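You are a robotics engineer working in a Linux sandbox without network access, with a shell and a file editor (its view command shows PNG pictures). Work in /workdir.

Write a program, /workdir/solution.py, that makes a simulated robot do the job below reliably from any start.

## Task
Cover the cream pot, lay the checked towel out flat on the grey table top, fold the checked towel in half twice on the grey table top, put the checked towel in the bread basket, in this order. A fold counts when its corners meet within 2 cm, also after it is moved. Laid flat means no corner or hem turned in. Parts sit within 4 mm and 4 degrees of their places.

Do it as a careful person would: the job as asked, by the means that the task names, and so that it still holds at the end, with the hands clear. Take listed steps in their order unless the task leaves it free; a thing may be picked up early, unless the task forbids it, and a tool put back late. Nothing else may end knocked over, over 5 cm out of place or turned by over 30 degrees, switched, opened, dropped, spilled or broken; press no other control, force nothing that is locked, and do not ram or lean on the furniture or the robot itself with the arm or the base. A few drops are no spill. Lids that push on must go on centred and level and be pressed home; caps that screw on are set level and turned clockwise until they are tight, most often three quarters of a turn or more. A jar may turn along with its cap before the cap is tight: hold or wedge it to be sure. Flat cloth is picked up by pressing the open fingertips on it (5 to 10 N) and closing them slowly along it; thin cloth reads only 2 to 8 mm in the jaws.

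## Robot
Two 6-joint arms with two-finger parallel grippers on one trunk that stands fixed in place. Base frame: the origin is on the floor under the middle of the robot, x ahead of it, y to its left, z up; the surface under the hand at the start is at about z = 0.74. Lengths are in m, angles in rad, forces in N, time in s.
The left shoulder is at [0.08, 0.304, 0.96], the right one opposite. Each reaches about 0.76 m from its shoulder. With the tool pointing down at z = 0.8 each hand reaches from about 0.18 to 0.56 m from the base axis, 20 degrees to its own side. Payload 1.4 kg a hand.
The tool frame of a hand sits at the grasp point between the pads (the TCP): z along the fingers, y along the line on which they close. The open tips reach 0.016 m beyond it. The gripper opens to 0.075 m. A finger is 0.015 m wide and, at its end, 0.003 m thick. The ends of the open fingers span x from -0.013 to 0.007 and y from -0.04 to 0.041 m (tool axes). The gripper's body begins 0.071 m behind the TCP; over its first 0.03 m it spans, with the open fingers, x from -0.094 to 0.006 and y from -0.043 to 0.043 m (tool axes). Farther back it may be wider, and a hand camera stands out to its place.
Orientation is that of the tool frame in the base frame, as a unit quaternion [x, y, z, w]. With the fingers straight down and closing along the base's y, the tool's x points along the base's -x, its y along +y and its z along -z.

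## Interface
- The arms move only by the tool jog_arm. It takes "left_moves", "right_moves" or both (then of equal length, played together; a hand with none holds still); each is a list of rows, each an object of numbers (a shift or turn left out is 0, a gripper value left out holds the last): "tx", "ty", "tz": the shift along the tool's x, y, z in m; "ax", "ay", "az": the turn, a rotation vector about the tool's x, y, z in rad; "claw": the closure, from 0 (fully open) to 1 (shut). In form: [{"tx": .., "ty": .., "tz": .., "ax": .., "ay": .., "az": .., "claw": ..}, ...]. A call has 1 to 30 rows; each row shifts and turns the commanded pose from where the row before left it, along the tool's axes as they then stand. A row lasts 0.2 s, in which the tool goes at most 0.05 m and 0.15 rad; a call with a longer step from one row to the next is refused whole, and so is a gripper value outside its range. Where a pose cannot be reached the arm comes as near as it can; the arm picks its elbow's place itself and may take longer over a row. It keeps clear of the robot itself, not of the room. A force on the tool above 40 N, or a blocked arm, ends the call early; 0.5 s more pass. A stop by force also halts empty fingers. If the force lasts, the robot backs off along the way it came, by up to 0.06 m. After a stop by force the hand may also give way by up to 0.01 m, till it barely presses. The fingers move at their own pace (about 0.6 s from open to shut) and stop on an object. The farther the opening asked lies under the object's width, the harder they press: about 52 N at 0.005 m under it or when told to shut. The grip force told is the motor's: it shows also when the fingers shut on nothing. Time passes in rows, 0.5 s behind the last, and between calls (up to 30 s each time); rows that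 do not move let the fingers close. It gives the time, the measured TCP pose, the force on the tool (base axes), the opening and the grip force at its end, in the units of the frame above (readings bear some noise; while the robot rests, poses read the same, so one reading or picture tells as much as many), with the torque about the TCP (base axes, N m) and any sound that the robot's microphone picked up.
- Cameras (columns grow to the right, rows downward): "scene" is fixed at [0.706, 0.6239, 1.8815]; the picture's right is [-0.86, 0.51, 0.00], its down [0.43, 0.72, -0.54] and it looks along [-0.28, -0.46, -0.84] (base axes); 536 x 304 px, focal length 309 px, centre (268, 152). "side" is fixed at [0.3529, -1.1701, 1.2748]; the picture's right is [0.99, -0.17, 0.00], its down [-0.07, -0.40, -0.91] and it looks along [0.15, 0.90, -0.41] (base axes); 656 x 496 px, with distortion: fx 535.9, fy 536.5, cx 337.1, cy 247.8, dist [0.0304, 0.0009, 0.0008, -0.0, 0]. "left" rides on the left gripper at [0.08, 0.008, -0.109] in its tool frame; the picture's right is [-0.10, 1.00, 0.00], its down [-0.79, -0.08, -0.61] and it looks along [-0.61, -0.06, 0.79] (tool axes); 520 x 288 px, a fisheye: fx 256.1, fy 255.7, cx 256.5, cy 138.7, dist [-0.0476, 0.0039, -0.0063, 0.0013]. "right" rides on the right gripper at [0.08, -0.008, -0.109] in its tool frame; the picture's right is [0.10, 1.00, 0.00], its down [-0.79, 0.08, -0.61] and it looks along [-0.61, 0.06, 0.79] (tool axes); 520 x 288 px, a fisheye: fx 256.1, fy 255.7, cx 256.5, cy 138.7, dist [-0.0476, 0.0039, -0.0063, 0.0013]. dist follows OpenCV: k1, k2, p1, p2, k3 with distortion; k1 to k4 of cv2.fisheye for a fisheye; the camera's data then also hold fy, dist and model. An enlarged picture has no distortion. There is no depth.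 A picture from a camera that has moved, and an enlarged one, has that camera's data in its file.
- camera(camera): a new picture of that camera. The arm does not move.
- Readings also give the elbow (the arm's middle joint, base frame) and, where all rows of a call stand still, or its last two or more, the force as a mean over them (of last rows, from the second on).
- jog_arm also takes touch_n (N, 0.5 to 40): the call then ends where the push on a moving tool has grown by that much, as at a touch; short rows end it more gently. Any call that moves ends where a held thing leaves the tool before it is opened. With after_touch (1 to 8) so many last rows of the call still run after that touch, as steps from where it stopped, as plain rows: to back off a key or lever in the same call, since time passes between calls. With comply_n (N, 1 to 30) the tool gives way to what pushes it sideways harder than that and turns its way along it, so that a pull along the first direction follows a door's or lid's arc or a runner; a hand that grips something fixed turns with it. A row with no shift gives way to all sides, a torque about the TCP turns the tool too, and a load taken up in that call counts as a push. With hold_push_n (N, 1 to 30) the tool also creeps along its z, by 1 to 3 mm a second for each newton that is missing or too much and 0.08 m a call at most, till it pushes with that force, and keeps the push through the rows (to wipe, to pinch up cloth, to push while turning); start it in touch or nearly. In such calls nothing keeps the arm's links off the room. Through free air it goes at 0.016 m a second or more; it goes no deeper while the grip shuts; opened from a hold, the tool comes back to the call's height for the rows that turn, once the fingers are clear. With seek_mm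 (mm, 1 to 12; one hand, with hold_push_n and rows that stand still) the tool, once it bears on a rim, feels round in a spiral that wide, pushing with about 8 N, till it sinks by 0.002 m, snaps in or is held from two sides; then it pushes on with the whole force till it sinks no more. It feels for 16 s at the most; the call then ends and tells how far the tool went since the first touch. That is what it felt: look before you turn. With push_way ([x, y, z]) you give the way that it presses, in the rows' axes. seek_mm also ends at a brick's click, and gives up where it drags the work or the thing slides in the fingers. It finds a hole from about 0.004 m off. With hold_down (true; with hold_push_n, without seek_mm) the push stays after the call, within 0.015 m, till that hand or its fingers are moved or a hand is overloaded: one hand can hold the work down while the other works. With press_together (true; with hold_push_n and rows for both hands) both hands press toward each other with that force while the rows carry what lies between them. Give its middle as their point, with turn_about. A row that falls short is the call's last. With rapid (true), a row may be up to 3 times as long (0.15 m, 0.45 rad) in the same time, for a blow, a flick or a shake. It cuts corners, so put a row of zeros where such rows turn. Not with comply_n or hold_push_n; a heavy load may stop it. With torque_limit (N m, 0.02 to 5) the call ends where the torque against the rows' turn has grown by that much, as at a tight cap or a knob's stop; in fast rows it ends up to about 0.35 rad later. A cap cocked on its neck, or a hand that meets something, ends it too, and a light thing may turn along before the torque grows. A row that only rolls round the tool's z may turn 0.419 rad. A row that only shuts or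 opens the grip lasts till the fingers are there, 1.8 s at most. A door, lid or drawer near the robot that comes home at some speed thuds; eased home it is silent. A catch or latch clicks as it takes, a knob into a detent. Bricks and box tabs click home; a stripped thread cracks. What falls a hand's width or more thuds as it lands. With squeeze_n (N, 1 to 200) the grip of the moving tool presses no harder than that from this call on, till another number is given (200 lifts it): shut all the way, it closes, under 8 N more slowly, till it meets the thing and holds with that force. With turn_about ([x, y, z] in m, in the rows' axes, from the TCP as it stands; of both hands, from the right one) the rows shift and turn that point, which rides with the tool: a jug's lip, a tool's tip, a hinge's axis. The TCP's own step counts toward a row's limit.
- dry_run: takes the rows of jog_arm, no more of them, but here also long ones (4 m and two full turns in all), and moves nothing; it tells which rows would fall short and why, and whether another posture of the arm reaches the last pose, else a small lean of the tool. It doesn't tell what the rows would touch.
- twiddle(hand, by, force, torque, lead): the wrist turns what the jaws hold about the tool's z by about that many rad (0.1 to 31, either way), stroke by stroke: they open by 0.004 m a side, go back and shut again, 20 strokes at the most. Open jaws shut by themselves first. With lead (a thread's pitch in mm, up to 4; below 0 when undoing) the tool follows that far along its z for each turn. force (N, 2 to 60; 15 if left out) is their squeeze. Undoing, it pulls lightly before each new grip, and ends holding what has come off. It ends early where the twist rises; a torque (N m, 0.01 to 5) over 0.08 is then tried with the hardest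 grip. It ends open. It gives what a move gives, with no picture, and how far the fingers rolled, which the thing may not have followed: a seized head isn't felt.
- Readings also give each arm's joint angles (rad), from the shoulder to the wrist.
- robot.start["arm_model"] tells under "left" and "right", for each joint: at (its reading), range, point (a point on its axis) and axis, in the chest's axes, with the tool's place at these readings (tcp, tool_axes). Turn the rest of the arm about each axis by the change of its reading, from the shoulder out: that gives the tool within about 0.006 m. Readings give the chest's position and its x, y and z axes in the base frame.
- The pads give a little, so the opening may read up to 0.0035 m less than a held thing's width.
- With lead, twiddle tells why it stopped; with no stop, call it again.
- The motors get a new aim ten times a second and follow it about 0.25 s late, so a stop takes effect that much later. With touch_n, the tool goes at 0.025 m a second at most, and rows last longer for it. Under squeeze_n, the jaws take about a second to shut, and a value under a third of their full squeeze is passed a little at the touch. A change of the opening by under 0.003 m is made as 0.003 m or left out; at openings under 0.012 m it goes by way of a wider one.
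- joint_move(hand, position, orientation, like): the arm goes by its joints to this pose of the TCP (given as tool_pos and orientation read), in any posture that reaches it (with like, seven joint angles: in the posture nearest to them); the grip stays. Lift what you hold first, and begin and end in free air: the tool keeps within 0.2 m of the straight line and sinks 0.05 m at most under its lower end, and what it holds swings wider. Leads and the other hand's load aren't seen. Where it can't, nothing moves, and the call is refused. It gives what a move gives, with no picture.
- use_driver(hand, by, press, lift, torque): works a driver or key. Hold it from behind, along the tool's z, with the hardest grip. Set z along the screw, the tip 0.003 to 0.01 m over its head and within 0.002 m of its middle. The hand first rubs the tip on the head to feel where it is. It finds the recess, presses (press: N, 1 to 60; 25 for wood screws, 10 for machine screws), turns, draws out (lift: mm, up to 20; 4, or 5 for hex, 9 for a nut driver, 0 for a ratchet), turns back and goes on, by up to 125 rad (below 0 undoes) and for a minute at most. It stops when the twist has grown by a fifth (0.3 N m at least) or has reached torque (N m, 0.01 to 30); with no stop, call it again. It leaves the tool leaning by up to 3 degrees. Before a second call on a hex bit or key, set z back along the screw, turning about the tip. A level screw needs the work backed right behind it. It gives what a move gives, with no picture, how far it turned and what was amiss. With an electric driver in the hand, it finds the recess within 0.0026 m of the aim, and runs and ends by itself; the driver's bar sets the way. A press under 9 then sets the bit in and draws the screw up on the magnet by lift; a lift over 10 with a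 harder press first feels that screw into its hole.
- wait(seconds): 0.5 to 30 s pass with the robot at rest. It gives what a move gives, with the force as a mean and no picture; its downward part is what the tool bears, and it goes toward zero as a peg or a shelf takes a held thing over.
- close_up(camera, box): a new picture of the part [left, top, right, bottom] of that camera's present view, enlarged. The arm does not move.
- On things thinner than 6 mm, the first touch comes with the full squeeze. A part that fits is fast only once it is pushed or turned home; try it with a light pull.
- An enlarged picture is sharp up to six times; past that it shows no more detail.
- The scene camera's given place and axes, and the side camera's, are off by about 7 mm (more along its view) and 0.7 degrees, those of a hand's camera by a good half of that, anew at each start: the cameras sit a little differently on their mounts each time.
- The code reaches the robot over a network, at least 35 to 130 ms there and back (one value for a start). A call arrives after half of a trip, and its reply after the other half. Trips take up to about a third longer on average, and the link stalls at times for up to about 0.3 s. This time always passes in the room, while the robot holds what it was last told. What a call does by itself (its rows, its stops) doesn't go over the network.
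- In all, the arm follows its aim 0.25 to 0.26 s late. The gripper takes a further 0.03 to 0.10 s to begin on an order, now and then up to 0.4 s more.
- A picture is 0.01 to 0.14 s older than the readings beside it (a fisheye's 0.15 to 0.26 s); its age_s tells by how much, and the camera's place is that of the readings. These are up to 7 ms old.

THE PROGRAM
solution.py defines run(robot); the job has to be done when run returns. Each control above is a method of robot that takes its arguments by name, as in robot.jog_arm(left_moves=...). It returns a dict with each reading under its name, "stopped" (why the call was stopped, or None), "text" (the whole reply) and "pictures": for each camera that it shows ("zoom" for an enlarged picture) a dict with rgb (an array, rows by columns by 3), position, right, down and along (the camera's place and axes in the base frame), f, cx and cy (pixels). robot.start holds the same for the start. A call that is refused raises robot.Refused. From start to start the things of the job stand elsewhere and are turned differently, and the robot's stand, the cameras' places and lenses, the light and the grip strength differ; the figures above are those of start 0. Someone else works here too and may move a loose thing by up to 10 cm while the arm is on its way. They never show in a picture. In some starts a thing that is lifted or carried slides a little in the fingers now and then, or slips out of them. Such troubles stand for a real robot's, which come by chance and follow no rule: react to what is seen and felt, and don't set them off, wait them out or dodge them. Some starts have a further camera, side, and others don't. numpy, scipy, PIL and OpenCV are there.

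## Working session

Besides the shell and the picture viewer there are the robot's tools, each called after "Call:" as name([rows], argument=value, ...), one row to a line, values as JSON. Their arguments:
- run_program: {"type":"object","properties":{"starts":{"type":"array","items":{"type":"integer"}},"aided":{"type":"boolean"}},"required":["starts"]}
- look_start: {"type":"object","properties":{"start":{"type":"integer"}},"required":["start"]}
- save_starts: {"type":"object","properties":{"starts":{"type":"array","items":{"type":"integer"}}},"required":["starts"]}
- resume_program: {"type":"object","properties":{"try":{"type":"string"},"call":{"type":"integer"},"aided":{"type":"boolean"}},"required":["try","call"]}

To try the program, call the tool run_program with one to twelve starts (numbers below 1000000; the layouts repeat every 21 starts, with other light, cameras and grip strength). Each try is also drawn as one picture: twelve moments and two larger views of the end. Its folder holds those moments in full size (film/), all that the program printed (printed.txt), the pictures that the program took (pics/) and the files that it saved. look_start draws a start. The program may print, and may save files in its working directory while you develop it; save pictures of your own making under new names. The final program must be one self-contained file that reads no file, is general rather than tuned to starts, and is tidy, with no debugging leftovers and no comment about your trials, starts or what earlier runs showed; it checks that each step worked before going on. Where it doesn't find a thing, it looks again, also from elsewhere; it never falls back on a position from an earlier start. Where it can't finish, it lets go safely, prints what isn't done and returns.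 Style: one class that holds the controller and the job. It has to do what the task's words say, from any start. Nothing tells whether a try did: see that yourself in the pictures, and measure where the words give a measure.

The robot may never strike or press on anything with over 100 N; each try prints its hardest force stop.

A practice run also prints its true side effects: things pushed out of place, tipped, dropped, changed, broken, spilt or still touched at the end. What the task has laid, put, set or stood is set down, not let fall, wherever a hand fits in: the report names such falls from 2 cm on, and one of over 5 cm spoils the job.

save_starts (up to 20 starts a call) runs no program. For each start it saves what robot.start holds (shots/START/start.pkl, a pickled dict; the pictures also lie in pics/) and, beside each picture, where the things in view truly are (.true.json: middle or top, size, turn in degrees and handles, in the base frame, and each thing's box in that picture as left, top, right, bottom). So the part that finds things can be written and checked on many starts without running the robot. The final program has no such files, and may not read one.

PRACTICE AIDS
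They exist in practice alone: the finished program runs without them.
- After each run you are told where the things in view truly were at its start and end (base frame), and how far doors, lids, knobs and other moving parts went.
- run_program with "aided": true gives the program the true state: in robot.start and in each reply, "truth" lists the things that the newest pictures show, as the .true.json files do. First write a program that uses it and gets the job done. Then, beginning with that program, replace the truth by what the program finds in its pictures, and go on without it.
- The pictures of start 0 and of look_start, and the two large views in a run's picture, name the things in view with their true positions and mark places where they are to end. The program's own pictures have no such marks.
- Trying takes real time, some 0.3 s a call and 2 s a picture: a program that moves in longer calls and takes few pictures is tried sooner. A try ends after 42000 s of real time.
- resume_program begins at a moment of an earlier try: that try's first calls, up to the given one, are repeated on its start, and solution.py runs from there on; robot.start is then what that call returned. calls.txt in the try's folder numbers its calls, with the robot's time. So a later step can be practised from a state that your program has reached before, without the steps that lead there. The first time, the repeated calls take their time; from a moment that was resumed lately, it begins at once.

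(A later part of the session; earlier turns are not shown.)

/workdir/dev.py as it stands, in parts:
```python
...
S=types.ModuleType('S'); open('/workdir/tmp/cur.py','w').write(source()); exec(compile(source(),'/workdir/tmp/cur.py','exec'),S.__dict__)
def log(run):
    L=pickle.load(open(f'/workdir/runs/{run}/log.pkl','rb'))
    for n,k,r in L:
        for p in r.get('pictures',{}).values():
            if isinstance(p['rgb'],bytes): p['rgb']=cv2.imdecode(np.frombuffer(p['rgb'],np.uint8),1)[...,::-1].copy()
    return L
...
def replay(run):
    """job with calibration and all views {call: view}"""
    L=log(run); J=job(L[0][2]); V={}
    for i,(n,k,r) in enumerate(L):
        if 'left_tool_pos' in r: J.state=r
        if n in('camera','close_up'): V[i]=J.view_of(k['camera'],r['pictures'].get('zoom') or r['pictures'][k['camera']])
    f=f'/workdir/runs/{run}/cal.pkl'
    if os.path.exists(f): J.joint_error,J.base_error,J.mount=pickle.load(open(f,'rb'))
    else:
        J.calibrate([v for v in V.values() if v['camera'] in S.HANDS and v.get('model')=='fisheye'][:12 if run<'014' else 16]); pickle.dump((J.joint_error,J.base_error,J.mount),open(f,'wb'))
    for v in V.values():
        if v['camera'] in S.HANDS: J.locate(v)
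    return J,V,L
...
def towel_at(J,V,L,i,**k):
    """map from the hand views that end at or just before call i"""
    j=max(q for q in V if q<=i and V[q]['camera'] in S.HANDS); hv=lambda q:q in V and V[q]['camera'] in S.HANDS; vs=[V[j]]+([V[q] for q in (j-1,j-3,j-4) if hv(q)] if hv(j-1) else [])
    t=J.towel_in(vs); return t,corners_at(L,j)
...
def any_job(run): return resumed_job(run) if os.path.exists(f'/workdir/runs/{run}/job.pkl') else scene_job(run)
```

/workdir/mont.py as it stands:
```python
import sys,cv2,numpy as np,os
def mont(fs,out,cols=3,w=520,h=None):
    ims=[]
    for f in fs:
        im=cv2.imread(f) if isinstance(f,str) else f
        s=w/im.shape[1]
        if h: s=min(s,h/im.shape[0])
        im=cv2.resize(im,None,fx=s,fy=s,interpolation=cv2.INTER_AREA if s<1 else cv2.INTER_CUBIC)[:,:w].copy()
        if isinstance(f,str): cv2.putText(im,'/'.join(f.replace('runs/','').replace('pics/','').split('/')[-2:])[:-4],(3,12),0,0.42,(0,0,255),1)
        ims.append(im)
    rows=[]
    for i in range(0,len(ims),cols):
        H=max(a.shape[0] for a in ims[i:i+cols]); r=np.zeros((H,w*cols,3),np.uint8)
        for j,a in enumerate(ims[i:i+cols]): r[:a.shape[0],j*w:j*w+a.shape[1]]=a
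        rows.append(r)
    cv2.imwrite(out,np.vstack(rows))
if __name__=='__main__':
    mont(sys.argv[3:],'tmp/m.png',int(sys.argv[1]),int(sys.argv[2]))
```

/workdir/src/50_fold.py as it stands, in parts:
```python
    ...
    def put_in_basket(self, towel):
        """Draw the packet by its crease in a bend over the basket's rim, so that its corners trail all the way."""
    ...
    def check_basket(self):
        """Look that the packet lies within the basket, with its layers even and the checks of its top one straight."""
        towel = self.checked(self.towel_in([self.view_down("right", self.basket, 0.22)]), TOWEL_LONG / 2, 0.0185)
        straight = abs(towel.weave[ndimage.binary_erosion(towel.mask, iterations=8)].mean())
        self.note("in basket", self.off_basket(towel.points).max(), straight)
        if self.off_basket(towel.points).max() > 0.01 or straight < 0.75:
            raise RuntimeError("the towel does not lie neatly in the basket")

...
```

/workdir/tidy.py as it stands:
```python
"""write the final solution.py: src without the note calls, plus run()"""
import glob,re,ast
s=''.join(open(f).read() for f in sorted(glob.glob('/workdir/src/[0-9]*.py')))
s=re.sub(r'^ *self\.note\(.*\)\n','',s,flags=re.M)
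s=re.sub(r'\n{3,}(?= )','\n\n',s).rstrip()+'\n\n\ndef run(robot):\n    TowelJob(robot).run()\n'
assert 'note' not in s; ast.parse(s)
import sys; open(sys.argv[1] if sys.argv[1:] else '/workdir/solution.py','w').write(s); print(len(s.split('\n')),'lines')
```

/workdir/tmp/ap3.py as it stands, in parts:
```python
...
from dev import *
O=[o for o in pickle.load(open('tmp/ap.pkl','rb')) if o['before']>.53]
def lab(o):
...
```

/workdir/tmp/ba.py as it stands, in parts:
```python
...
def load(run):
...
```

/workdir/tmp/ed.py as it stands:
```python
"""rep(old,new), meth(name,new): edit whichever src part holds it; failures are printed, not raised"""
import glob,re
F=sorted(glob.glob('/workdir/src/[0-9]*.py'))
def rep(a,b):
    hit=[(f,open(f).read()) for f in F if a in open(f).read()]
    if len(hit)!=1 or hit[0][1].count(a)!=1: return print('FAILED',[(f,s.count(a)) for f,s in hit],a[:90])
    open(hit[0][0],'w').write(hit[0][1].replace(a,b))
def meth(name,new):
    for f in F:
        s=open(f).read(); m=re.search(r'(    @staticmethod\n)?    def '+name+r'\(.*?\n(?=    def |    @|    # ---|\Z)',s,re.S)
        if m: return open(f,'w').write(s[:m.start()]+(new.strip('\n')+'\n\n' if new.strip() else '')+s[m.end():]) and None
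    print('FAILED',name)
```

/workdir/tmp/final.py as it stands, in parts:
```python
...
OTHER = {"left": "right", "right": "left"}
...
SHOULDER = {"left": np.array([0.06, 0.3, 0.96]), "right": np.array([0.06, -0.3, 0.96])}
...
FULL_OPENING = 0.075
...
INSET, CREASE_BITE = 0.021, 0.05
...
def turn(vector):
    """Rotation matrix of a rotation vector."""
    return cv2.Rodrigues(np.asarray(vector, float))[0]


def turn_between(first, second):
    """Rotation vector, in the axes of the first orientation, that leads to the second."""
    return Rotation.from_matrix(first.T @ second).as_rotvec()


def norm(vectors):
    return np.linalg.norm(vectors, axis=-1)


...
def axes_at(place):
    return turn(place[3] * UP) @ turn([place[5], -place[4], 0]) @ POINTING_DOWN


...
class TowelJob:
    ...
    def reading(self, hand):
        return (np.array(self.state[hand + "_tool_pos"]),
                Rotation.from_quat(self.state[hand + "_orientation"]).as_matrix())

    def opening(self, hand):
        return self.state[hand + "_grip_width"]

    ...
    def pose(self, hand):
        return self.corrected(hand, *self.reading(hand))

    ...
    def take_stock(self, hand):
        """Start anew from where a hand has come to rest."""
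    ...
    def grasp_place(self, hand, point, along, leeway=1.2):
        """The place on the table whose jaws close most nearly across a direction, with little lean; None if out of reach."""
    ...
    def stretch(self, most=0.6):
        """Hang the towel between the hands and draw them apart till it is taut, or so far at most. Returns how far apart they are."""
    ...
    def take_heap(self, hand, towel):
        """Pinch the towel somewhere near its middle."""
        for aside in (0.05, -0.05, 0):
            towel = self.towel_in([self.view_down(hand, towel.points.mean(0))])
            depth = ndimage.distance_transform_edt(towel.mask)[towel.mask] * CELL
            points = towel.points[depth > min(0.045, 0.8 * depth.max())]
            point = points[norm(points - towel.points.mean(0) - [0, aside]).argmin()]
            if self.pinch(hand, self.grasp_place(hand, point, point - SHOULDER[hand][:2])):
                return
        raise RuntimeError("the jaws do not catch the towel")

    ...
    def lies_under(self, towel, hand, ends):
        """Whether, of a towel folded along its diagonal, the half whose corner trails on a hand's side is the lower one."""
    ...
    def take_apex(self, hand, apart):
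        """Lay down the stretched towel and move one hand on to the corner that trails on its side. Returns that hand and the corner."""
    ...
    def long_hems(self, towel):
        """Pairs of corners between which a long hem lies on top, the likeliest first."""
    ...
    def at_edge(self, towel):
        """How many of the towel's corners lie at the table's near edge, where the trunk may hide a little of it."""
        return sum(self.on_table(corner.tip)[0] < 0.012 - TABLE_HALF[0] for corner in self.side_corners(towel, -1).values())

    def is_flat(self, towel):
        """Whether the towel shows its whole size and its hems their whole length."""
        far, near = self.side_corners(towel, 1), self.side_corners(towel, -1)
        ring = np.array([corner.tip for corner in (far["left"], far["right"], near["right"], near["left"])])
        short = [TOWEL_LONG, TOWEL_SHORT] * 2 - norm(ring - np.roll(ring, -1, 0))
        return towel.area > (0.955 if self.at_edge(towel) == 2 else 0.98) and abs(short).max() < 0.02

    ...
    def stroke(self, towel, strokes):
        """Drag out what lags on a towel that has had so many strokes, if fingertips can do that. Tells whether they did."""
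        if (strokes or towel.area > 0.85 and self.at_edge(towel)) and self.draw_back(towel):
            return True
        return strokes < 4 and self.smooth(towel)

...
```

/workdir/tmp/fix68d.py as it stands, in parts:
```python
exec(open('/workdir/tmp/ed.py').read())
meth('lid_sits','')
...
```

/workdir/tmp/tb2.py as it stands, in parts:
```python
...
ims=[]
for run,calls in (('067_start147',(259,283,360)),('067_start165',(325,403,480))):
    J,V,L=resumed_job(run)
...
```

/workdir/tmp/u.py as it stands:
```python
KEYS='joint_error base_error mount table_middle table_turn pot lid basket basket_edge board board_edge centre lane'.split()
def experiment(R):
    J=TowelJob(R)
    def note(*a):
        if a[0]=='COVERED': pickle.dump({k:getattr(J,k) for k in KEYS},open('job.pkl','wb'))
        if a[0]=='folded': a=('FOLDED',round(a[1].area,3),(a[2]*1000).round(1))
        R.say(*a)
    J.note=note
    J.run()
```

```bash
cd /workdir; cat > tmp/fix68e.py <<'EOF'
exec(open('/workdir/tmp/ed.py').read())
rep("TOWEL_LONG / 2, 0.0185)","TOWEL_LONG / 2, 0.0205)")
rep('''        """Pinch the towel somewhere near its middle."""
        for aside in (0.05, -0.05, 0):''','''        """Pinch the towel somewhere near its middle, at first with a small bite that takes few layers."""
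        for aside, width in ((0.05, CREASE_BITE), (-0.05, 0.06), (0, FULL_OPENING)):''')
rep("self.grasp_place(hand, point, point - SHOULDER[hand][:2])):","self.grasp_place(hand, point, point - SHOULDER[hand][:2]), width):")
EOF
python3 tmp/fix68e.py; cat > tmp/mock.py <<'EOF'
"""run the changed methods against a kinematic stand-in and logged maps"""
import sys,traceback; sys.path.insert(0,'.')
from dev import *
from scipy.spatial.transform import Rotation as Ro
class Fake:
    Refused=KeyError
    def __init__(s,st): s.s={k:v for k,v in st.items() if k not in('pictures','truth')}; s.s.update(stopped=None,text=''); s.n=0
    def jog_arm(s,**k):
        s.s=dict(s.s)
        for h in S.HANDS:
            p,R=np.array(s.s[h+'_tool_pos']),Ro.from_quat(s.s[h+'_orientation']).as_matrix()
            for r in k.get(h+'_moves',[]):
                d=np.array([r['tx'],r['ty'],r['tz']]); a=np.array([r['ax'],r['ay'],r['az']]); m=3 if k.get('rapid') else 1
                assert S.norm(d)<=.05*m and S.norm(a)<=.15*m and 0<=r.get('claw',0)<=1
                p=p+R@d; R=R@S.turn(a); s.n+=1
                if 'claw' in r: s.s[h+'_grip_width']=max(.075*(1-r['claw']),.003)
            s.s[h+'_tool_pos']=p.tolist(); s.s[h+'_orientation']=Ro.from_matrix(R).as_quat().tolist()
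        s.s['time_s']+=2; return s.s
def job_at(run,i):
    J,V,L=any_job(run); st=[r for q,k,r in L[:i+1] if 'left_tool_pos' in r][-1]; F=Fake(st); F.start=J.robot.start; J.robot=F; J.state=F.s
    J.note=lambda *a:print('   ',*[x for x in a if not hasattr(x,'mask')]); J.look=lambda *a:None; J.backward={h:False for h in S.HANDS}; J.floor={}
    for h in S.HANDS:
        J.take_stock(h); p,a=J.pose(h); assert S.norm(S.turn_between(a,S.axes_at(J.place[h])))<1e-4
    return J,V,L
O=pickle.load(open('tmp/ap.pkl','rb'))
if 1:
    J,V,L=any_job('067_start161')
    for o in O:
        if o['before']>.53:
            J.table_turn=o['turn']; print(int(J.lies_under(o['t'],o['hand'],{o['hand']:o['free'],S.OTHER[o['hand']]:o['A']})),o['res'],end=' | ')
    print()
for o in [o for o in O if o['run']=='067_start161'][:3]:
    print(o['run'],o['i'],o['before'],o['res']); J,V,L=job_at(o['run'],o['i']-7); J.towel_in=lambda v:o['t']
    try: print('->',J.take_apex(o['hand'],o['before']),J.stretch())
    except Exception: traceback.print_exc()
for run,i in (('067_start147',235),('067_start147',247),('067_start147',283),('067_start147',438),('067_start165',301),('067_start165',325),('067_start165',403),('067_start161',225)):
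    J,V,L=job_at(run,i); t,C=towel_at(J,V,L,i); print(run,i,'edge',J.at_edge(t),'flat',J.is_flat(t),'hems',[(round(h.score,2),h.far) for h in J.long_hems(t)]); print('  stroke',J.stroke(t,0))
J,V,L=job_at('067_start166',295); t,C=towel_at(J,V,L,295); tb=towel_at(J,V,L,324)[0]; J.confirm_basket=lambda:None; J.put_in_basket(t); J.towel_in=lambda v:tb
try: J.check_basket()
except RuntimeError as e: print(e)
J.take_heap('right',tb)
EOF
OMP_NUM_THREADS=1 python3 tmp/mock.py 2>&1 | cut -c1-260 | grep -v "dragged\|setting"
```

```text
0  s0.442 =0.252 | 0  trouble | 0  trouble | 1  s0.427 =0.404 | 0  s0.431 =0.775 | 1  s0.44 =0.335 | 1  s0.426 =0.718 | 0  s0.545 again | 0  s0.436 =0.758 | 1  s0.403 =0.391 | 0  s0.394 =0.714 | 0  s0.412 =0.706 | 1  s0.429 =0.414 | 1  s0.447 again | 1  s0.576
067_start161 122 0.554  s0.584 again
    hanging
    shot apex
    overlap -0.17 0.05
    corner left [0.516 0.454] 0
    pinched {'left': 0.003}
    stretched 0.6
-> ('left', namespace(tip=array([0.516, 0.454]), inward=array([ 0.9733, -0.2293]), likeness=0)) 0.5999991241480793
067_start161 140 0.584  s0.437 =0.351
    hanging
    shot apex
    overlap -0.81 -0.08
    corner right [ 0.55  -0.002] 0.09
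    pinched {'right': 0.003}
    shot apex
    corner left [0.35  0.336] 0
    pinched {'left': 0.003}
    stretched 0.6
-> ('left', namespace(tip=array([0.35 , 0.336]), inward=array([0.9861, 0.1664]), likeness=0)) 0.6000014139413336
067_start161 202 0.578  s0.425 =0.72
    hanging
    shot apex
    overlap -0.63 0.53
    corner right [0.346 0.186] 0.68
    pinched {'right': 0.003}
    stretched 0.6
-> ('right', namespace(tip=array([0.346, 0.186]), inward=array([0.9882, 0.1534]), likeness=np.float64(0.6842398041472582))) 0.6000017857422777
    flat? 0.942 [ 0.0217  0.0223 -0.0046  0.0264] [0.0254 0.0075 0.046  0.0058] [-0.0055 -0.0125 -0.3191 -0.3046]
067_start147 235 edge 0 flat False hems [(np.float64(1.08), np.False_), (np.float64(0.53), np.True_)]
    slide {'left': (array([ 0.1853,  0.4799,  0.74  , -0.0357, -0.5   ,  0.    ]), array([-0.0349, -0.0431])), 'right': (array([ 0.1811,  0.0815,  0.74  , -0.0357, -0.6   ,  0.    ]), array([-0.0317, -0.0164]))}
  stroke True
    flat? 0.947 [-0.008   0.0128  0.0339  0.0277] [0.0201 0.0149 0.0305 0.0211] [-0.0381 -0.0224 -0.3389 -0.3397]
067_start147 247 edge 2 flat False hems [(np.float64(1.0), np.True_)]
    slide {'left': (array([ 0.4591,  0.4966,  0.74  , -0.0202,  0.    ,  0.    ]), array([ 0.0236, -0.0004])), 'right': (array([ 0.4509,  0.07  ,  0.74  , -0.0202,  0.35  ,  0.    ]), array([ 0.008 , -0.0003]))}
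  stroke True
    flat? 0.967 [-0.0021  0.006  -0.0102  0.03  ] [0.002  0.0063 0.0134 0.0126] [-0.0362 -0.0167 -0.3405 -0.3362]
067_start147 283 edge 2 flat False hems [(np.float64(1.04), np.True_)]
    slide {'left': (array([ 0.4578,  0.5072,  0.74  , -0.0202,  0.    ,  0.    ]), array([0.0218, 0.0027])), 'right': (array([ 0.449 ,  0.0771,  0.74  , -0.0202,  0.4   ,  0.    ]), array([ 0.0022, -0.0032]))}
  stroke True
    flat? 0.959 [ 0.002   0.008  -0.0081  0.0219] [0.0045 0.0082 0.01   0.0082] [-0.0317 -0.0182 -0.3401 -0.3398]
067_start147 438 edge 2 flat False hems [(np.float64(0.99), np.True_)]
    slide {'left': (array([ 0.457 ,  0.4837,  0.74  , -0.0202,  0.    ,  0.    ]), array([0.0173, 0.0047])), 'right': (array([ 0.4476,  0.0522,  0.74  , -0.0202,  0.3   ,  0.    ]), array([ 0.0037, -0.0052]))}
  stroke True
    flat? 0.955 [-0.0062  0.0194  0.0038  0.0198] [0.0135 0.0052 0.0065 0.0037] [-0.0289 -0.0297 -0.3401 -0.339 ]
067_start165 301 edge 2 flat False hems [(np.float64(0.97), np.True_)]
    slide {'left': (array([ 0.4581,  0.4076,  0.74  , -0.0235,  0.    ,  0.    ]), array([0.0145, 0.0006])), 'right': (array([ 0.45  , -0.0211,  0.74  , -0.0235,  0.05  ,  0.    ]), array([ 0.0152, -0.0013]))}
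  stroke True
    flat? 0.943 [-0.004   0.0218 -0.0041  0.0278] [0.0063 0.0026 0.009  0.0046] [-0.0369 -0.0297 -0.3379 -0.339 ]
067_start165 325 edge 2 flat False hems [(np.float64(0.96), np.True_)]
    slide {'left': (array([ 0.4578,  0.4088,  0.74  , -0.0235,  0.    ,  0.    ]), array([0.0225, 0.0015])), 'right': (array([ 0.45  , -0.0202,  0.74  , -0.0235,  0.05  ,  0.    ]), array([ 0.0152, -0.0024]))}
  stroke True
    flat? 0.944 [-0.0042  0.0257 -0.0042  0.0257] [0.007  0.0052 0.0075 0.0042] [-0.0325 -0.0353 -0.3396 -0.3367]
067_start165 403 edge 2 flat False hems [(np.float64(0.9), np.True_)]
    slide {'left': (array([ 0.4572,  0.3911,  0.74  , -0.0235,  0.    ,  0.    ]), array([0.0181, 0.0015])), 'right': (array([ 0.452 , -0.0363,  0.74  , -0.0235,  0.    ,  0.    ]), array([ 0.0208, -0.0024]))}
  stroke True
    flat? 0.721 [-0.0046  0.0977  0.034   0.1829] [0.0409 0.0329 0.0108 0.0623] [-0.1192 -0.0308 -0.2627 -0.2653]
067_start161 225 edge 0 flat False hems [(0, True)]
  stroke False
    scooped 0.003
    shot2 drawn
    shot2 drawn
    shot2 drawn
    folded [0.0217 0.0178]
the corners of the fold do not meet
    pinched {'right': 0.003}
```

```bash
cd /workdir; cp -r src src_068
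sed -i 's/                if .push_way. not in k: raise RuntimeError(.refused.)/                raise/' src/devtail.py; sed -n 11,22p src/devtail.py; ./build.sh tmp/u.py
```

```text
        s.t = r.get('time_s', s.t)
    def __getattr__(s, n):
        def f(**k):
            try: r = getattr(s._r, n)(**k)
            except s.Refused as e:
                s.say('REFUSED', n, list(k), str(e)[:200])
                raise
                k.pop('push_way')
                try: r = getattr(s._r, n)(**k)
                except s.Refused: k.pop('hold_push_n'); r = getattr(s._r, n)(**k)
            s.log.append((n, k, r)); s.note(r)
            odd = [q + ': ' + str(v)[:150] for q, v in r.items() if 'reach' in q or q == 'stopped' and v or 'sound' in q or 'heard' in q]
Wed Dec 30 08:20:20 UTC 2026
```

Call:
run_program(starts=[168,169,170,172,174,176,180,182,183,185,186,188])

```text
start 168: the program ran to its end; ended at 1255 s after 713 calls; force stops 0; side effects: none; picture: runs/068_start168/film.png
truly, at the start (base frame, m): sour cream lid middle [0.564, 0.436, 0.765], turned 175.0 degrees; checked towel middle [0.34, 0.402, 0.764], its own corners [[0.261, 0.333, 0.741], [0.258, 0.469, 0.741], [0.307, 0.421, 0.779], [0.361, 0.315, 0.741]], 23% lying open; grey table top top [0.485, -0.025, 0.74], turned -90.0 degrees; basket top [0.345, -0.363, 0.745], turned -99.0 degrees; bread basket middle [0.345, -0.363, 0.762], turned -99.0 degrees; sour cream pot middle [0.535, 0.28, 0.775], turned -90.0 degrees; serving board middle [0.535, 0.33, 0.744], turned -90.0 degrees; bun box leaflet middle [0.764, -0.26, 0.883], turned -90.0 degrees; kefir jar lid middle [0.37, -0.682, 0.747], turned 90.0 degrees; kefir jar lid middle [0.452, -0.682, 0.747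], turned 90.0 degrees
truly, at the end (base frame, m): sour cream lid middle [0.538, 0.28, 0.814], turned 159.0 degrees; checked towel middle [0.354, 0.235, 0.746], its own corners [[0.472, 0.295, 0.747], [0.464, 0.304, 0.741], [0.464, 0.338, 0.743], [0.464, 0.301, 0.744]], 27% lying open; grey table top top [0.485, -0.025, 0.74], turned -90.0 degrees; basket top [0.345, -0.363, 0.745], turned -99.0 degrees; bread basket middle [0.345, -0.363, 0.762], turned -99.0 degrees; sour cream pot middle [0.535, 0.28, 0.775], turned -90.0 degrees; serving board middle [0.535, 0.33, 0.744], turned -90.0 degrees; kefir jar lid middle [0.37, -0.682, 0.747], turned 90.0 degrees; kefir jar lid middle [0.452, -0.682, 0.747], turned 90.0 degrees
truly, parts that move: pink bun box left inner wall turns from 90 (shut) to 0 (open) degrees: 0 at the start, 0 to 0 on the way, 0 at the end

start 169: the program ran to its end; ended at 1375 s after 727 calls; force stops 0; side effects: none; picture: runs/068_start169/film.png
truly, at the start (base frame, m): sour cream lid middle [0.595, 0.196, 0.767], turned -108.0 degrees; checked towel middle [0.429, 0.197, 0.764], its own corners [[0.343, 0.135, 0.75], [0.361, 0.273, 0.742], [0.41, 0.223, 0.783], [0.452, 0.095, 0.771]], 20% lying open; grey table top top [0.585, -0.225, 0.74], turned -90.0 degrees; basket top [0.45, -0.518, 0.745], turned -104.0 degrees; sour cream pot middle [0.634, 0.08, 0.775], turned -90.0 degrees; serving board middle [0.635, 0.13, 0.744], turned -90.0 degrees
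truly, at the end (base frame, m): sour cream lid middle [0.634, 0.08, 0.814], turned -122.0 degrees; checked towel middle [0.41, 0.079, 0.745], its own corners [[0.321, 0.278, 0.754], [0.279, -0.154, 0.741], [0.495, -0.134, 0.741], [0.54, 0.325, 0.742]], 80% lying open; grey table top top [0.585, -0.225, 0.74], turned -90.0 degrees; basket top [0.45, -0.518, 0.745], turned -104.0 degrees; bread basket middle [0.45, -0.518, 0.762], turned -104.0 degrees

start 170: the program ran to its end; ended at 521 s after 313 calls; force stops 0; side effects: none; picture: runs/068_start170/film.png
truly, at the start (base frame, m): sour cream lid middle [0.734, 0.29, 0.764], turned -97.0 degrees; checked towel middle [0.494, 0.298, 0.765], its own corners [[0.417, 0.232, 0.741], [0.419, 0.377, 0.742], [0.475, 0.317, 0.791], [0.504, 0.199, 0.75]], 19% lying open; grey table top top [0.635, -0.175, 0.74], turned -90.0 degrees; basket top [0.483, -0.496, 0.745], turned -96.0 degrees
truly, at the end (base frame, m): sour cream lid middle [0.683, 0.132, 0.814], turned -108.0 degrees; checked towel middle [0.485, -0.497, 0.748], its own corners [[0.579, -0.599, 0.749], [0.585, -0.582, 0.756], [0.588, -0.587, 0.754], [0.586, -0.594, 0.752]], 27% lying open; grey table top top [0.635, -0.175, 0.74], turned -90.0 degrees; basket top [0.483, -0.496, 0.745], turned -96.0 degrees; bread basket middle [0.483, -0.496, 0.762], turned -96.0 degrees

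start 172: the program ran to its end; ended at 1361 s after 800 calls; force stops 0; side effects: none; picture: runs/068_start172/film.png
truly, at the start (base frame, m): sour cream lid middle [0.647, 0.035, 0.764], turned -70.0 degrees; checked towel middle [0.376, 0.101, 0.765], its own corners [[0.293, 0.037, 0.741], [0.307, 0.173, 0.741], [0.348, 0.123, 0.782], [0.389, -0.002, 0.744]], 19% lying open; grey table top top [0.535, -0.375, 0.74], turned -90.0 degrees; basket top [0.401, -0.687, 0.745], turned -73.0 degrees; sour cream pot middle [0.585, -0.07, 0.775], turned -90.0 degrees; serving board middle [0.585, -0.02, 0.744], turned -90.0 degrees
truly, at the end (base frame, m): sour cream lid middle [0.587, -0.069, 0.814], turned -80.0 degrees; checked towel middle [0.362, -0.03, 0.745], its own corners [[0.501, 0.21, 0.741], [0.517, -0.259, 0.741], [0.225, -0.266, 0.742], [0.223, 0.192, 0.752]], 86% lying open; grey table top top [0.535, -0.375, 0.74], turned -90.0 degrees; basket top [0.401, -0.687, 0.745], turned -73.0 degrees; bread basket middle [0.401, -0.687, 0.762], turned -73.0 degrees

start 174: the program ran to its end; ended at 932 s after 563 calls; force stops 0; side effects: none; picture: runs/068_start174/film.png
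truly, at the start (base frame, m): sour cream lid middle [0.656, 0.304, 0.767], turned -143.0 degrees; checked towel middle [0.411, 0.262, 0.763], its own corners [[0.313, 0.238, 0.741], [0.366, 0.377, 0.742], [0.41, 0.296, 0.783], [0.383, 0.166, 0.757]], 21% lying open; grey table top top [0.585, -0.125, 0.74], turned -90.0 degrees; basket top [0.441, -0.395, 0.745], turned -68.0 degrees; sour cream pot middle [0.635, 0.18, 0.775], turned -90.0 degrees; serving board middle [0.635, 0.23, 0.744], turned -90.0 degrees; bread basket middle [0.441, -0.395, 0.762], turned -68.0 degrees
truly, at the end (base frame, m): sour cream lid middle [0.635, 0.18, 0.814], turned -155.0 degrees; checked towel middle [0.44, -0.402, 0.749], its own corners [[0.572, -0.448, 0.746], [0.566, -0.433, 0.755], [0.574, -0.434, 0.752], [0.574, -0.441, 0.747]], 27% lying open; grey table top top [0.585, -0.125, 0.74], turned -90.0 degrees; basket top [0.441, -0.395, 0.745], turned -68.0 degrees; bread basket middle [0.441, -0.395, 0.762], turned -68.0 degrees

start 176: the program ran to its end; ended at 642 s after 364 calls; force stops 0; side effects: none; picture: runs/068_start176/film.png
truly, at the start (base frame, m): sour cream lid middle [0.641, 0.042, 0.765], turned 24.0 degrees; checked towel middle [0.365, 0.053, 0.764], its own corners [[0.256, 0.026, 0.741], [0.322, 0.152, 0.741], [0.36, 0.067, 0.792], [0.345, -0.033, 0.759]], 21% lying open; grey table top top [0.535, -0.375, 0.74], turned -90.0 degrees; basket top [0.395, -0.688, 0.745], turned -96.0 degrees; sour cream pot middle [0.585, -0.07, 0.775], turned -90.0 degrees; serving board middle [0.585, -0.02, 0.744], turned -90.0 degrees
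truly, at the end (base frame, m): sour cream lid middle [0.583, -0.07, 0.814], turned 15.0 degrees; checked towel middle [0.385, -0.695, 0.749], its own corners [[0.492, -0.782, 0.758], [0.485, -0.788, 0.746], [0.492, -0.787, 0.752], [0.493, -0.782, 0.754]], 26% lying open; grey table top top [0.535, -0.375, 0.74], turned -90.0 degrees; basket top [0.395, -0.688, 0.745], turned -96.0 degrees; bread basket middle [0.395, -0.688, 0.762], turned -96.0 degrees

start 180: the program ran to its end; ended at 1104 s after 643 calls; force stops 0; side effects: none; picture: runs/068_start180/film.png
truly, at the start (base frame, m): sour cream lid middle [0.605, 0.341, 0.767], turned -136.0 degrees; checked towel middle [0.402, 0.344, 0.763], its own corners [[0.329, 0.272, 0.741], [0.31, 0.407, 0.745], [0.363, 0.37, 0.787], [0.438, 0.247, 0.776]], 21% lying open; grey table top top [0.535, -0.075, 0.74], turned -90.0 degrees; basket top [0.373, -0.436, 0.745], turned -82.0 degrees; sour cream pot middle [0.585, 0.23, 0.775], turned -90.0 degrees; serving board middle [0.585, 0.28, 0.744], turned -90.0 degrees
truly, at the end (base frame, m): sour cream lid middle [0.587, 0.231, 0.814], turned -150.0 degrees; checked towel middle [0.369, -0.441, 0.748], its own corners [[0.49, -0.509, 0.755], [0.485, -0.513, 0.746], [0.492, -0.514, 0.752], [0.492, -0.506, 0.754]], 27% lying open; grey table top top [0.535, -0.075, 0.74], turned -90.0 degrees; basket top [0.373, -0.436, 0.745], turned -82.0 degrees; bread basket middle [0.373, -0.436, 0.762], turned -82.0 degrees; serving board middle [0.585, 0.28, 0.744], turned -90.0 degrees; sour cream pot middle [0.585, 0.23, 0.775], turned -90.0 degrees; kefir jar lid middle [0.42, -0.732, 0.747], turned 90.0 degrees

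start 182: the program ran to its end; ended at 528 s after 312 calls; force stops 0; side effects: br towel on the floor; picture: runs/068_start182/film.png
truly, at the start (base frame, m): sour cream lid middle [0.693, 0.396, 0.765], turned -153.0 degrees; checked towel middle [0.405, 0.43, 0.762], its own corners [[0.308, 0.393, 0.741], [0.342, 0.51, 0.741], [0.373, 0.464, 0.777], [0.413, 0.333, 0.741]], 27% lying open; grey table top top [0.585, -0.025, 0.74], turned -90.0 degrees; basket top [0.41, -0.324, 0.745], turned -92.0 degrees; sour cream pot middle [0.635, 0.28, 0.775], turned -90.0 degrees; serving board middle [0.635, 0.33, 0.744], turned -90.0 degrees; bread basket middle [0.41, -0.324, 0.762], turned -92.0 degrees
truly, at the end (base frame, m): sour cream lid middle [0.637, 0.281, 0.814], turned -164.0 degrees; checked towel middle [0.229, 0.241, 0.016], its own corners [[0.312, 0.003, 0.001], [0.24, 0.417, 0.026], [0.134, 0.477, 0.01], [0.151, 0.11, 0.051]], 29% lying open; grey table top top [0.585, -0.025, 0.74], turned -90.0 degrees; basket top [0.41, -0.324, 0.745], turned -92.0 degrees; bread basket middle [0.41, -0.324, 0.762], turned -92.0 degrees; kefir jar lid middle [0.47, -0.682, 0.747], turned 90.0 degrees; sour cream pot middle [0.635, 0.28, 0.775], turned -90.0 degrees; serving board middle [0.635, 0.33, 0.744], turned -90.0 degrees
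truly, parts that move: pink bun box left inner wall turns from 90 (shut) to 0 (open) degrees: 0 at the start, 0 to 0 on the way, 0 at the end; pink bun box left front ear turns from 90 (shut) to 0 (open) degrees: -0 at the start, -0 to -0 on the way, -0 at the end; pink bun box left outer wall turns from 90 (shut) to 0 (open) degrees: 0 at the start, 0 to 0 on the way, 0 at the end; pink bun box front wall turns from 90 (shut) to 0 (open) degrees: 0 at the start, 0 to 0 on the way, 0 at the end; pink bun box right front ear turns from 90 (shut) to 0 (open) degrees: -0 at the start, -0 to -0 on the way, -0 at the end

start 183: the program ran to its end; ended at 1480 s after 870 calls; force stops 0; side effects: none; picture: runs/068_start183/film.png
truly, at the start (base frame, m): sour cream lid middle [0.497, 0.336, 0.765], turned 163.0 degrees; checked towel middle [0.305, 0.372, 0.763], its own corners [[0.214, 0.316, 0.741], [0.216, 0.463, 0.753], [0.29, 0.398, 0.779], [0.321, 0.267, 0.778]], 21% lying open; grey table top top [0.485, -0.125, 0.74], turned -90.0 degrees; basket top [0.304, -0.402, 0.745], turned -90.0 degrees; sour cream pot middle [0.535, 0.18, 0.775], turned -90.0 degrees; serving board middle [0.535, 0.23, 0.744], turned -90.0 degrees
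truly, at the end (base frame, m): sour cream lid middle [0.528, 0.202, 0.814], turned 147.0 degrees; checked towel middle [0.242, 0.141, 0.752], its own corners [[0.304, -0.081, 0.741], [0.312, 0.261, 0.741], [0.235, 0.341, 0.745], [0.252, -0.017, 0.741]], 28% lying open; grey table top top [0.485, -0.125, 0.74], turned -90.0 degrees; basket top [0.304, -0.402, 0.745], turned -90.0 degrees; bread basket middle [0.304, -0.402, 0.762], turned -90.0 degrees; serving board middle [0.526, 0.25, 0.744], turned -90.0 degrees; sour cream pot middle [0.526, 0.201, 0.775], turned -89.0 degrees

start 185: the program ran to its end; ended at 1015 s after 515 calls; force stops 0; side effects: none; picture: runs/068_start185/film.png
truly, at the start (base frame, m): sour cream lid middle [0.695, 0.179, 0.764], turned -11.0 degrees; checked towel middle [0.459, 0.22, 0.766], its own corners [[0.377, 0.162, 0.741], [0.391, 0.302, 0.741], [0.451, 0.236, 0.799], [0.473, 0.118, 0.763]], 19% lying open; grey table top top [0.585, -0.225, 0.74], turned -90.0 degrees; basket top [0.441, -0.586, 0.745], turned -103.0 degrees; sour cream pot middle [0.635, 0.08, 0.775], turned -90.0 degrees; serving board middle [0.635, 0.13, 0.744], turned -90.0 degrees
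truly, at the end (base frame, m): sour cream lid middle [0.638, 0.081, 0.814], turned -22.0 degrees; checked towel middle [0.444, -0.589, 0.749], its own corners [[0.54, -0.689, 0.759], [0.526, -0.704, 0.746], [0.531, -0.704, 0.749], [0.536, -0.683, 0.756]], 27% lying open; grey table top top [0.585, -0.225, 0.74], turned -90.0 degrees; basket top [0.441, -0.586, 0.745], turned -103.0 degrees; bread basket middle [0.441, -0.586, 0.762], turned -103.0 degrees
truly, parts that move: pink bun box left inner wall turns from 90 (shut) to 0 (open) degrees: 0 at the start, 0 to 0 on the way, 0 at the end; pink bun box left front ear turns from 90 (shut) to 0 (open) degrees: -0 at the start, -0 to -0 on the way, -0 at the end; pink bun box left wall top turns from 90 (shut) to 0 (open) degrees: 0 at the start, 0 to 0 on the way, 0 at the end; pink bun box left outer wall turns from 90 (shut) to 0 (open) degrees: 0 at the start, 0 to 0 on the way, 0 at the end; pink bun box left back ear turns from 90 (shut) to 0 (open) degrees: 0 at the start, 0 to 0 on the way, 0 at the end; pink bun box left lid wing turns from 90 (shut) to 0 (open) degrees: 0 at the start, 0 to 0 on the way, 0 at the end; pink bun box back wall turns from 90 (shut) to 0 (open) degrees: -0 at the start, -0 to -0 on the way, -0 at the end; pink bun box front wall turns from 90 (shut) to 0 (open) degrees: 0 at the start, 0 to 0 on the way, 0 at the end

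start 186: the program ran to its end; ended at 1421 s after 806 calls; force stops 0; side effects: none; picture: runs/068_start186/film.png
truly, at the start (base frame, m): sour cream lid middle [0.593, 0.278, 0.765], turned -79.0 degrees; checked towel middle [0.35, 0.368, 0.763], its own corners [[0.262, 0.322, 0.741], [0.286, 0.446, 0.741], [0.324, 0.396, 0.781], [0.37, 0.261, 0.751]], 22% lying open; grey table top top [0.485, -0.125, 0.74], turned -90.0 degrees; basket top [0.345, -0.514, 0.745], turned -99.0 degrees; sour cream pot middle [0.535, 0.18, 0.775], turned -90.0 degrees; serving board middle [0.535, 0.23, 0.744], turned -90.0 degrees
truly, at the end (base frame, m): sour cream lid middle [0.534, 0.178, 0.814], turned -90.0 degrees; checked towel middle [0.357, 0.045, 0.744], its own corners [[0.436, 0.265, 0.741], [0.404, -0.178, 0.744], [0.405, -0.183, 0.746], [0.438, 0.26, 0.744]], 46% lying open; grey table top top [0.485, -0.125, 0.74], turned -90.0 degrees; basket top [0.345, -0.514, 0.745], turned -99.0 degrees; bread basket middle [0.345, -0.514, 0.762], turned -99.0 degrees; serving board middle [0.535, 0.23, 0.744], turned -90.0 degrees; sour cream pot middle [0.536, 0.18, 0.775], turned -90.0 degrees

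start 188: the program ran to its end; ended at 760 s after 444 calls; force stops 0; side effects: none; picture: runs/068_start188/film.png
truly, at the start (base frame, m): sour cream lid middle [0.655, 0.297, 0.767], turned -70.0 degrees; checked towel middle [0.46, 0.344, 0.765], its own corners [[0.367, 0.3, 0.741], [0.396, 0.435, 0.742], [0.442, 0.376, 0.788], [0.453, 0.243, 0.763]], 22% lying open; grey table top top [0.585, -0.125, 0.74], turned -90.0 degrees; basket top [0.413, -0.448, 0.745], turned -87.0 degrees; sour cream pot middle [0.635, 0.18, 0.775], turned -90.0 degrees; serving board middle [0.635, 0.23, 0.744], turned -90.0 degrees
truly, at the end (base frame, m): sour cream lid middle [0.637, 0.181, 0.814], turned -82.0 degrees; checked towel middle [0.418, -0.453, 0.749], its own corners [[0.542, -0.527, 0.751], [0.524, -0.495, 0.749], [0.529, -0.531, 0.755], [0.528, -0.537, 0.746]], 27% lying open; grey table top top [0.585, -0.125, 0.74], turned -90.0 degrees; basket top [0.413, -0.448, 0.745], turned -87.0 degrees; bread basket middle [0.413, -0.448, 0.762], turned -87.0 degrees
```

```bash
cd /workdir; cat > tmp/rounds.py <<'EOF'
import re,sys,glob
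run=sys.argv[1]
for f in sorted(glob.glob(f'runs/{run}_start*/out.txt'),key=lambda f:int(re.search(r'start(\d+)',f)[1])):
    s=re.search(r'start(\d+)',f)[1]
    if sys.argv[2:] and s not in sys.argv[2:]: continue
    o=[f'layout {int(s)%21}']; op=''
    for l in open(f):
        l=re.sub(r'np\.float\d+\(([^)]*)\)',r'\1',l).replace('np.','').strip(); m=re.match(r'\[(\d+) (\d+)s \d+r\]\s+(.*)',l)
        if not m:
            if l.startswith(('Not done','The job')): o.append('\n  '+l[-70:])
            continue
        c,t,x=m.groups(); x=x.replace("'left': ",'L').replace("'right': ",'R').replace('True_','T').replace('False_','F').replace('True','T').replace('False','F').replace(', ',',')
        if x.startswith('towel'): op='('+x.split()[-2]+')'
        if x.startswith('flat?'): o.append(f'={x.split()[1]}{op}@{c}')
        if x.startswith('ROUND'): o.append('\n  '+t+'s '+re.sub(r'[(),]','',x[6:].split(' [')[1].replace('),(',' '))[:15].rstrip(']'))
        if x.startswith("LAY"): o.append(x.split()[2])
        if x.startswith("stretched"): o.append("s"+x.split()[1][1:4])
        if x.startswith("overlap"): o.append("U" if float(x.split()[1])<-.3 and float(x.split()[2])<.3 else 'o')
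        if x.startswith('slide'): o.append('slide')
        if x.startswith(('misses','scooped')): o.append(x.replace('misses ','m'))
        if x.startswith(('FLAT','FOLDED')): o.append('\n ')
        if x.startswith(('TROUBLE','RECOVER','NOT',"FLAT","FOLDED","DONE","Runt")): o.append(f'[{c}] '+x.replace('TROUBLE ','!')[:90])
        if x.startswith('in basket'): o.append('basket %.3f %.2f'%tuple(map(float,x.split()[2:])))
    print(s,*o)
EOF
python3 tmp/rounds.py 068 168 169 170 172 174 176 180 182
```

```text
168 layout 0 =0.246@71 
  87s  s.50 s.38 toward =0.59@137 
  215s  s.58 U s.43 toward =0.603@219 
  375s 0.39FFT s.39 toward =0.48@248 
  430s 0.63TFT 0.39FFF s.35 s.45 s.37 toward =0.236@308 
  548s  s.54 o [363] !a move fell short (out of reach) =0.352@378 
  691s  s.58 o s.43 toward =0.795@445 
  823s 1.02FTF 0.4TTF s.43 toward =0.768@474 
  869s 0.97TTF 0.7FFT s.42 toward =0.716@503 
  918s 0.82TFT 0.44FFF s.42 toward =0.582@532 
  970s 0.59TTF s.43 toward =0.692@561 
  1018s 0.71TTT 0.3FFF s.42 away =0.901@590 
  1075s 0.89FTF 0.69TFT slide =0.876@602 
  1095s 1.01TTT slide =1.003@614 
  [614] FLAT m{L5.7,R-1.0} m{L-4.1} m{L4.4} m{L-3.7} 
  [658] FOLDED 0.527 [14.9 17.4] m{R-4.9} m{R-3.2} 
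  [705] FOLDED 0.269 [12.1 38.5] [705] !the corners of the fold do not meet 
   it twice, put it in the basket (the corners of the fold do not meet).
169 layout 1 [42] !lid a move fell short (stopped in row 4 (left hand): the held thing left the tool; the co [55] !lid the lid is not where it was [73] !lid a move fell short (stopped in row 5 (left hand): the held thing left the tool; the co [86] !lid the lid is not where it was =0.224@168 
  215s  s.54 U s.23 s.40 s.37 toward =0.3@280 
  446s  s.55 o s.46 toward =0.393@348 
  588s  s.56 o s.43 toward =0.218@399 
  694s  s.43 s.36 s.43 s.33 s.44 s.38 toward =0.469@531 
  970s  s.37 s.35 s.36 s.47 s.36 s.58 o s.41 toward =0.771@663 
  1260s 0.76TFF s.42 toward =0.715@693 
  1311s 0.89TFT s.43 toward =0.85@723 
  at, fold it twice, put it in the basket (the towel does not lie flat).
170 layout 2 =0.219@69 
  88s  s.58 o s.42 toward =0.775@136 
  211s 1.03TTT [147] !the towel is not in view =0.732@157 
  248s 0.84TFF s.42 toward =0.697@187 
  304s 0.98TTT 0.6FFT s.42 away =1.003@217 
  [217] FLAT m{L0.7,R-1.1} 
  [242] FOLDED 0.529 [ 9.4 13.6] m{R-1.6} 
  [283] FOLDED 0.262 [11.3  9.3] scooped 0.0031 
  [305] FOLDED 0.281 [17.1 17.8] basket -0.019 0.86 
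  The job is done.
172 layout 4 =0.23@72 
  92s  s.48 s.44 toward =0.597@138 
  215s 0.66TFF 0.58TFF s.43 toward =0.739@167 
  266s 1.04TTT s.42 away =1.014@196 
  [196] FLAT m{L-1.4,R-0.2} 
  [220] FOLDED 0.518 [ 9.2 11.8] m{R3.7} m{R-0.9} 
  [263] FOLDED 0.27 [11.2 97.6] [263] !the corners of the fold do not meet =0.271@280 
  439s  s.36 s.57 U s.46 s.57 U s.44 toward =0.727@418 
  719s 1.03TTT 0.32FFF s.43 away =0.971@447 
  771s 1.03FTF 0.69TFT slide =0.996@459 
  [459] FLAT m{L-0.9,R-1.5} 
  [483] FOLDED 0.517 [ 8.6 11.4] m{R4.9} m{R-0.9} 
  [526] FOLDED 0.365 [ 76.4 123.4] [526] !the corners of the fold do not meet =0.366@543 
  916s  s.58 o s.41 toward =0.733@593 
  1011s 0.88TTT s.42 away =0.921@623 
  1063s 0.87TTT 0.76FTT s.42 away =0.895@652 
  1113s 0.75TFT 0.63FFT s.43 toward =0.734@681 
  1164s 0.88TFT 0.71FFF s.43 toward =0.562@709 
  1211s 0.93TFT s.42 toward =0.751@737 
  1258s 0.88TFF 0.62FFT s.43 toward =0.769@766 
  1305s 1.01TTT 0.79FFF s.44 away =0.903@796 
  at, fold it twice, put it in the basket (the towel does not lie flat).
174 layout 6 =0.24@72 
  90s  s.55 U s.33 s.50 s.38 toward =0.728@186 
  310s 0.58TFT s.44 toward =0.745@216 
  359s 1.03TTF 0.67FFT s.44 toward =0.781@244 
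  413s 0.71TFT 0.68FFF slide =0.66@256 
  432s 0.75TFT s.42 toward =0.776@285 
  485s 0.97TTF 0.45FFT s.44 toward =0.783@315 
  533s 0.93TFT 0.5FTF slide =0.748@327 
  551s 0.92TFT slide =0.823@339 
  569s 0.9TFT slide =0.908@351 
  587s 0.93TTT slide =0.88@363 
  605s 0.92TFT 0.85FTF s.42 toward =0.839@392 
  657s 0.89TFT slide =0.769@404 
  675s 0.95TTT s.43 away =0.928@432 
  724s 0.74FTT 0.69TFT slide =0.971@444 
  742s 0.9TFT 0.82FTF slide =0.994@456 
  [456] FLAT m{L-6.0,R-1.9} m{L1.8} 
  [488] FOLDED 0.53 [11. 12.] m{R4.5} m{R-1.0} 
  [533] FOLDED 0.259 [17.4  3.1] scooped 0.0031 
  [555] FOLDED 0.285 [17.4 18. ] basket -0.018 0.88 
  The job is done.
176 layout 8 =0.216@69 
  90s  [100] !the corner is not where it was =0.286@115 
  186s  [154] !the towel has slipped from the jaws =0.166@169 
  295s  s.55 o s.39 toward =0.77@244 
  433s 0.99TTT s.42 away =1.021@273 
  [273] FLAT m{L-3.3,R2.6} 
  [298] FOLDED 0.523 [ 6.5 18. ] m{R1.4} 
  [335] FOLDED 0.265 [10.7 10.7] scooped 0.0031 
  [357] FOLDED 0.283 [13.7 18.3] basket -0.021 0.88 
  The job is done.
180 layout 12 =0.245@70 
  86s  s.56 o s.42 toward =0.748@137 
  209s 1.02TTF 0.46FFT [155] !the towel has slipped from the jaws =0.375@170 
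  267s 0.4TFF s.41 toward =0.309@205 
  328s  s.51 s.44 toward =0.278@270 
  449s  s.42 s.41 toward =0.385@343 
  587s  s.54 o s.41 toward =0.799@393 
  694s 1.0TTT 0.67FFT slide =0.698@405 
  712s 1.04TTT 0.83FFT slide =0.827@417 
  730s 0.95TTT 0.86FFT slide =0.818@429 
  749s 0.98TTT 0.91FFT slide =0.831@441 
  767s 0.96TTT 0.87FFT s.42 away =0.99@484 
  838s 1.08FTF 0.69TFT s.42 toward =0.734@514 
  887s 0.94TTT s.42 away =0.992@543 
  [543] FLAT m{L-4.2,R-0.1} m{L-4.3} m{L-1.4} 
  [578] FOLDED 0.518 [11. 12.] m{R-0.6} 
  [613] FOLDED 0.26 [15.5  5.7] scooped 0.003 
  [635] FOLDED 0.278 [12.7 17.7] basket -0.017 0.88 
  The job is done.
182 layout 14 =0.296@76 
  92s  [104] !the towel has slipped from the jaws =0.185@113 
  159s  s.55 o s.41 toward =0.431@179 
  291s  s.57 U s.42 toward =0.782@258 
  435s 0.72TTF s.42 toward =0.782@288 
  490s 0.9TTT 0.87FFF slide 
   flat, fold it twice, put it in the basket (the towel is not in view).
```

```bash
cd /workdir; python3 tmp/rounds.py 068 183 185 186 188
```

```text
183 layout 15 =0.232@72 
  90s  s.50 s.42 toward =0.571@137 
  223s 0.88TFF s.43 toward =0.737@165 
  272s 0.99TTT 0.57FFF s.43 away =0.858@193 
  318s 0.94TTT slide =0.784@205 
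  338s 1.02TTT slide =1.033@217 
  [217] FLAT m{L-4.9,R-2.6} m{L-6.5} m{L3.9} m{L-2.3} 
  [259] FOLDED 0.521 [10.2  7.7] m{R2.6} 
  [298] FOLDED 0.246 [10.8 -4.8] scooped 0.0 [311] !the towel has slipped from the jaws =0.236@327 
  525s  [343] !a move fell short (out of reach) =0.158@358 
  593s  s.54 U s.42 toward =0.652@438 
  743s 1.03TTT 0.52FFF s.43 away =0.866@467 
  794s 0.89TTT slide =0.899@479 
  814s 1.04TTT slide =0.976@491 
  832s 1.03TTT s.42 away =0.825@520 
  887s 0.78TTT slide =0.854@532 
  907s 0.97TTT slide =0.955@544 
  925s 1.02TTT s.43 away =0.9@572 
  971s 0.94TTT 0.54TFT s.42 toward =0.696@601 
  1027s 1.08TTF s.42 toward =0.775@636 
  1084s 1.02TTT s.42 away =0.868@665 
  1135s 0.84TTT s.41 away =0.838@694 
  1183s 0.84TTT slide =0.782@706 
  1202s 0.98TTT slide =0.979@718 
  1220s 1.01TTT [748] !the jaws do not catch the corner =0.954@758 
  1276s 0.71TFT [788] !the jaws do not catch the corner =0.944@798 
  1332s  s.42 s.43 toward =0.281@866 
  at, fold it twice, put it in the basket (the towel does not lie flat).
185 layout 17 =0.194@70 
  95s  s.49 s.36 s.49 s.31 s.49 s.31 s.49 s.30 s.48 s.31 s.48 s.31 [270] !the towel does not open =0.287@285 
  573s  s.32 s.35 s.58 U s.44 toward =0.646@396 
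  812s 1.01TTT 0.57TFT s.43 away =0.989@425 
  [425] FLAT m{L0.4,R-0.4} 
  [449] FOLDED 0.505 [ 8.5 14. ] m{R-2.2} 
  [486] FOLDED 0.26 [13.9  8.1] scooped 0.0031 
  [508] FOLDED 0.282 [26.1 20.1] [508] !the corners of the fold do not meet 
  Not done: put it in the basket (the corners of the fold do not meet).
186 layout 18 =0.237@73 
  97s  s.55 o s.41 toward =0.592@139 
  235s 0.42TFF s.43 toward =0.64@168 
  283s 0.96TTT s.42 away =0.927@197 
  337s 0.92TTT slide =0.958@209 
  356s 0.99TTT slide =0.942@221 
  376s 1.01TTT slide =1.0@233 
  [233] FLAT m{L-1.6,R-3.8} m{R-1.2} 
  [265] FOLDED 0.517 [ 8.2 13.1] m{R3.4} 
  [301] FOLDED 0.259 [17.5 11.1] scooped 0.0018 
  [323] FOLDED 0.279 [22.9 27.6] [323] !the corners of the fold do not meet =0.276@347 
  594s  s.46 [393] !the towel lies out of reach =0.947@403 
  707s 0.9TTF s.41 toward =0.696@432 
  762s 0.82FFF s.42 toward =0.464@460 
  813s 0.35TFT s.40 toward =0.722@488 
  862s 1.03TTF s.42 toward =0.734@517 
  910s 0.89TFT 0.39FFF s.42 toward =0.762@545 
  964s 0.81TFF 0.6FFT s.43 toward =0.788@574 
  1014s 0.75TFT 0.5FFT s.42 toward =0.752@603 
  1068s 0.72FFT s.40 toward =0.462@632 
  1120s  s.54 U s.37 toward =0.669@695 
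  1238s 0.6TTF s.42 away =0.872@724 
  1288s 0.95FTT 0.49TFF slide =0.863@736 
  1309s 1.06TTF 0.6TFF slide =0.984@748 
  [748] FLAT m{L-5.3,R1.8} m{L1.2} 
  [778] FOLDED 0.534 [13.2 10.5] m{R3.3} [798] !the towel has slipped from the jaws 
   it twice, put it in the basket (the towel has slipped from the jaws).
188 layout 20 =0.269@73 
  93s  s.54 U s.43 toward =0.726@153 
  256s 0.67TFF 0.44TFT s.43 toward =0.736@182 
  310s 1.0TTF 0.45FFF  s.44 toward =0.724@212 
  359s 0.73TFT 0.73FFT s.43 toward =0.762@241 
  409s 1.04TTF s.43 toward =0.708@270 
  458s 0.72TFT 0.56TFT s.43 toward =0.758@298 
  508s 1.05TTF s.44 away =0.994@328 
  561s 0.78TFF slide =1.043@340 
  579s 0.86TFF 0.72FFT slide =1.043@352 
  [352] FLAT m{L0.5,R-2.2} 
  [377] FOLDED 0.541 [15.5 10.4] m{R-1.3} 
  [414] FOLDED 0.273 [14.2 18.9] scooped 0.0031 
  [436] FOLDED 0.291 [15. 27.] basket -0.017 0.88 
  The job is done.
```

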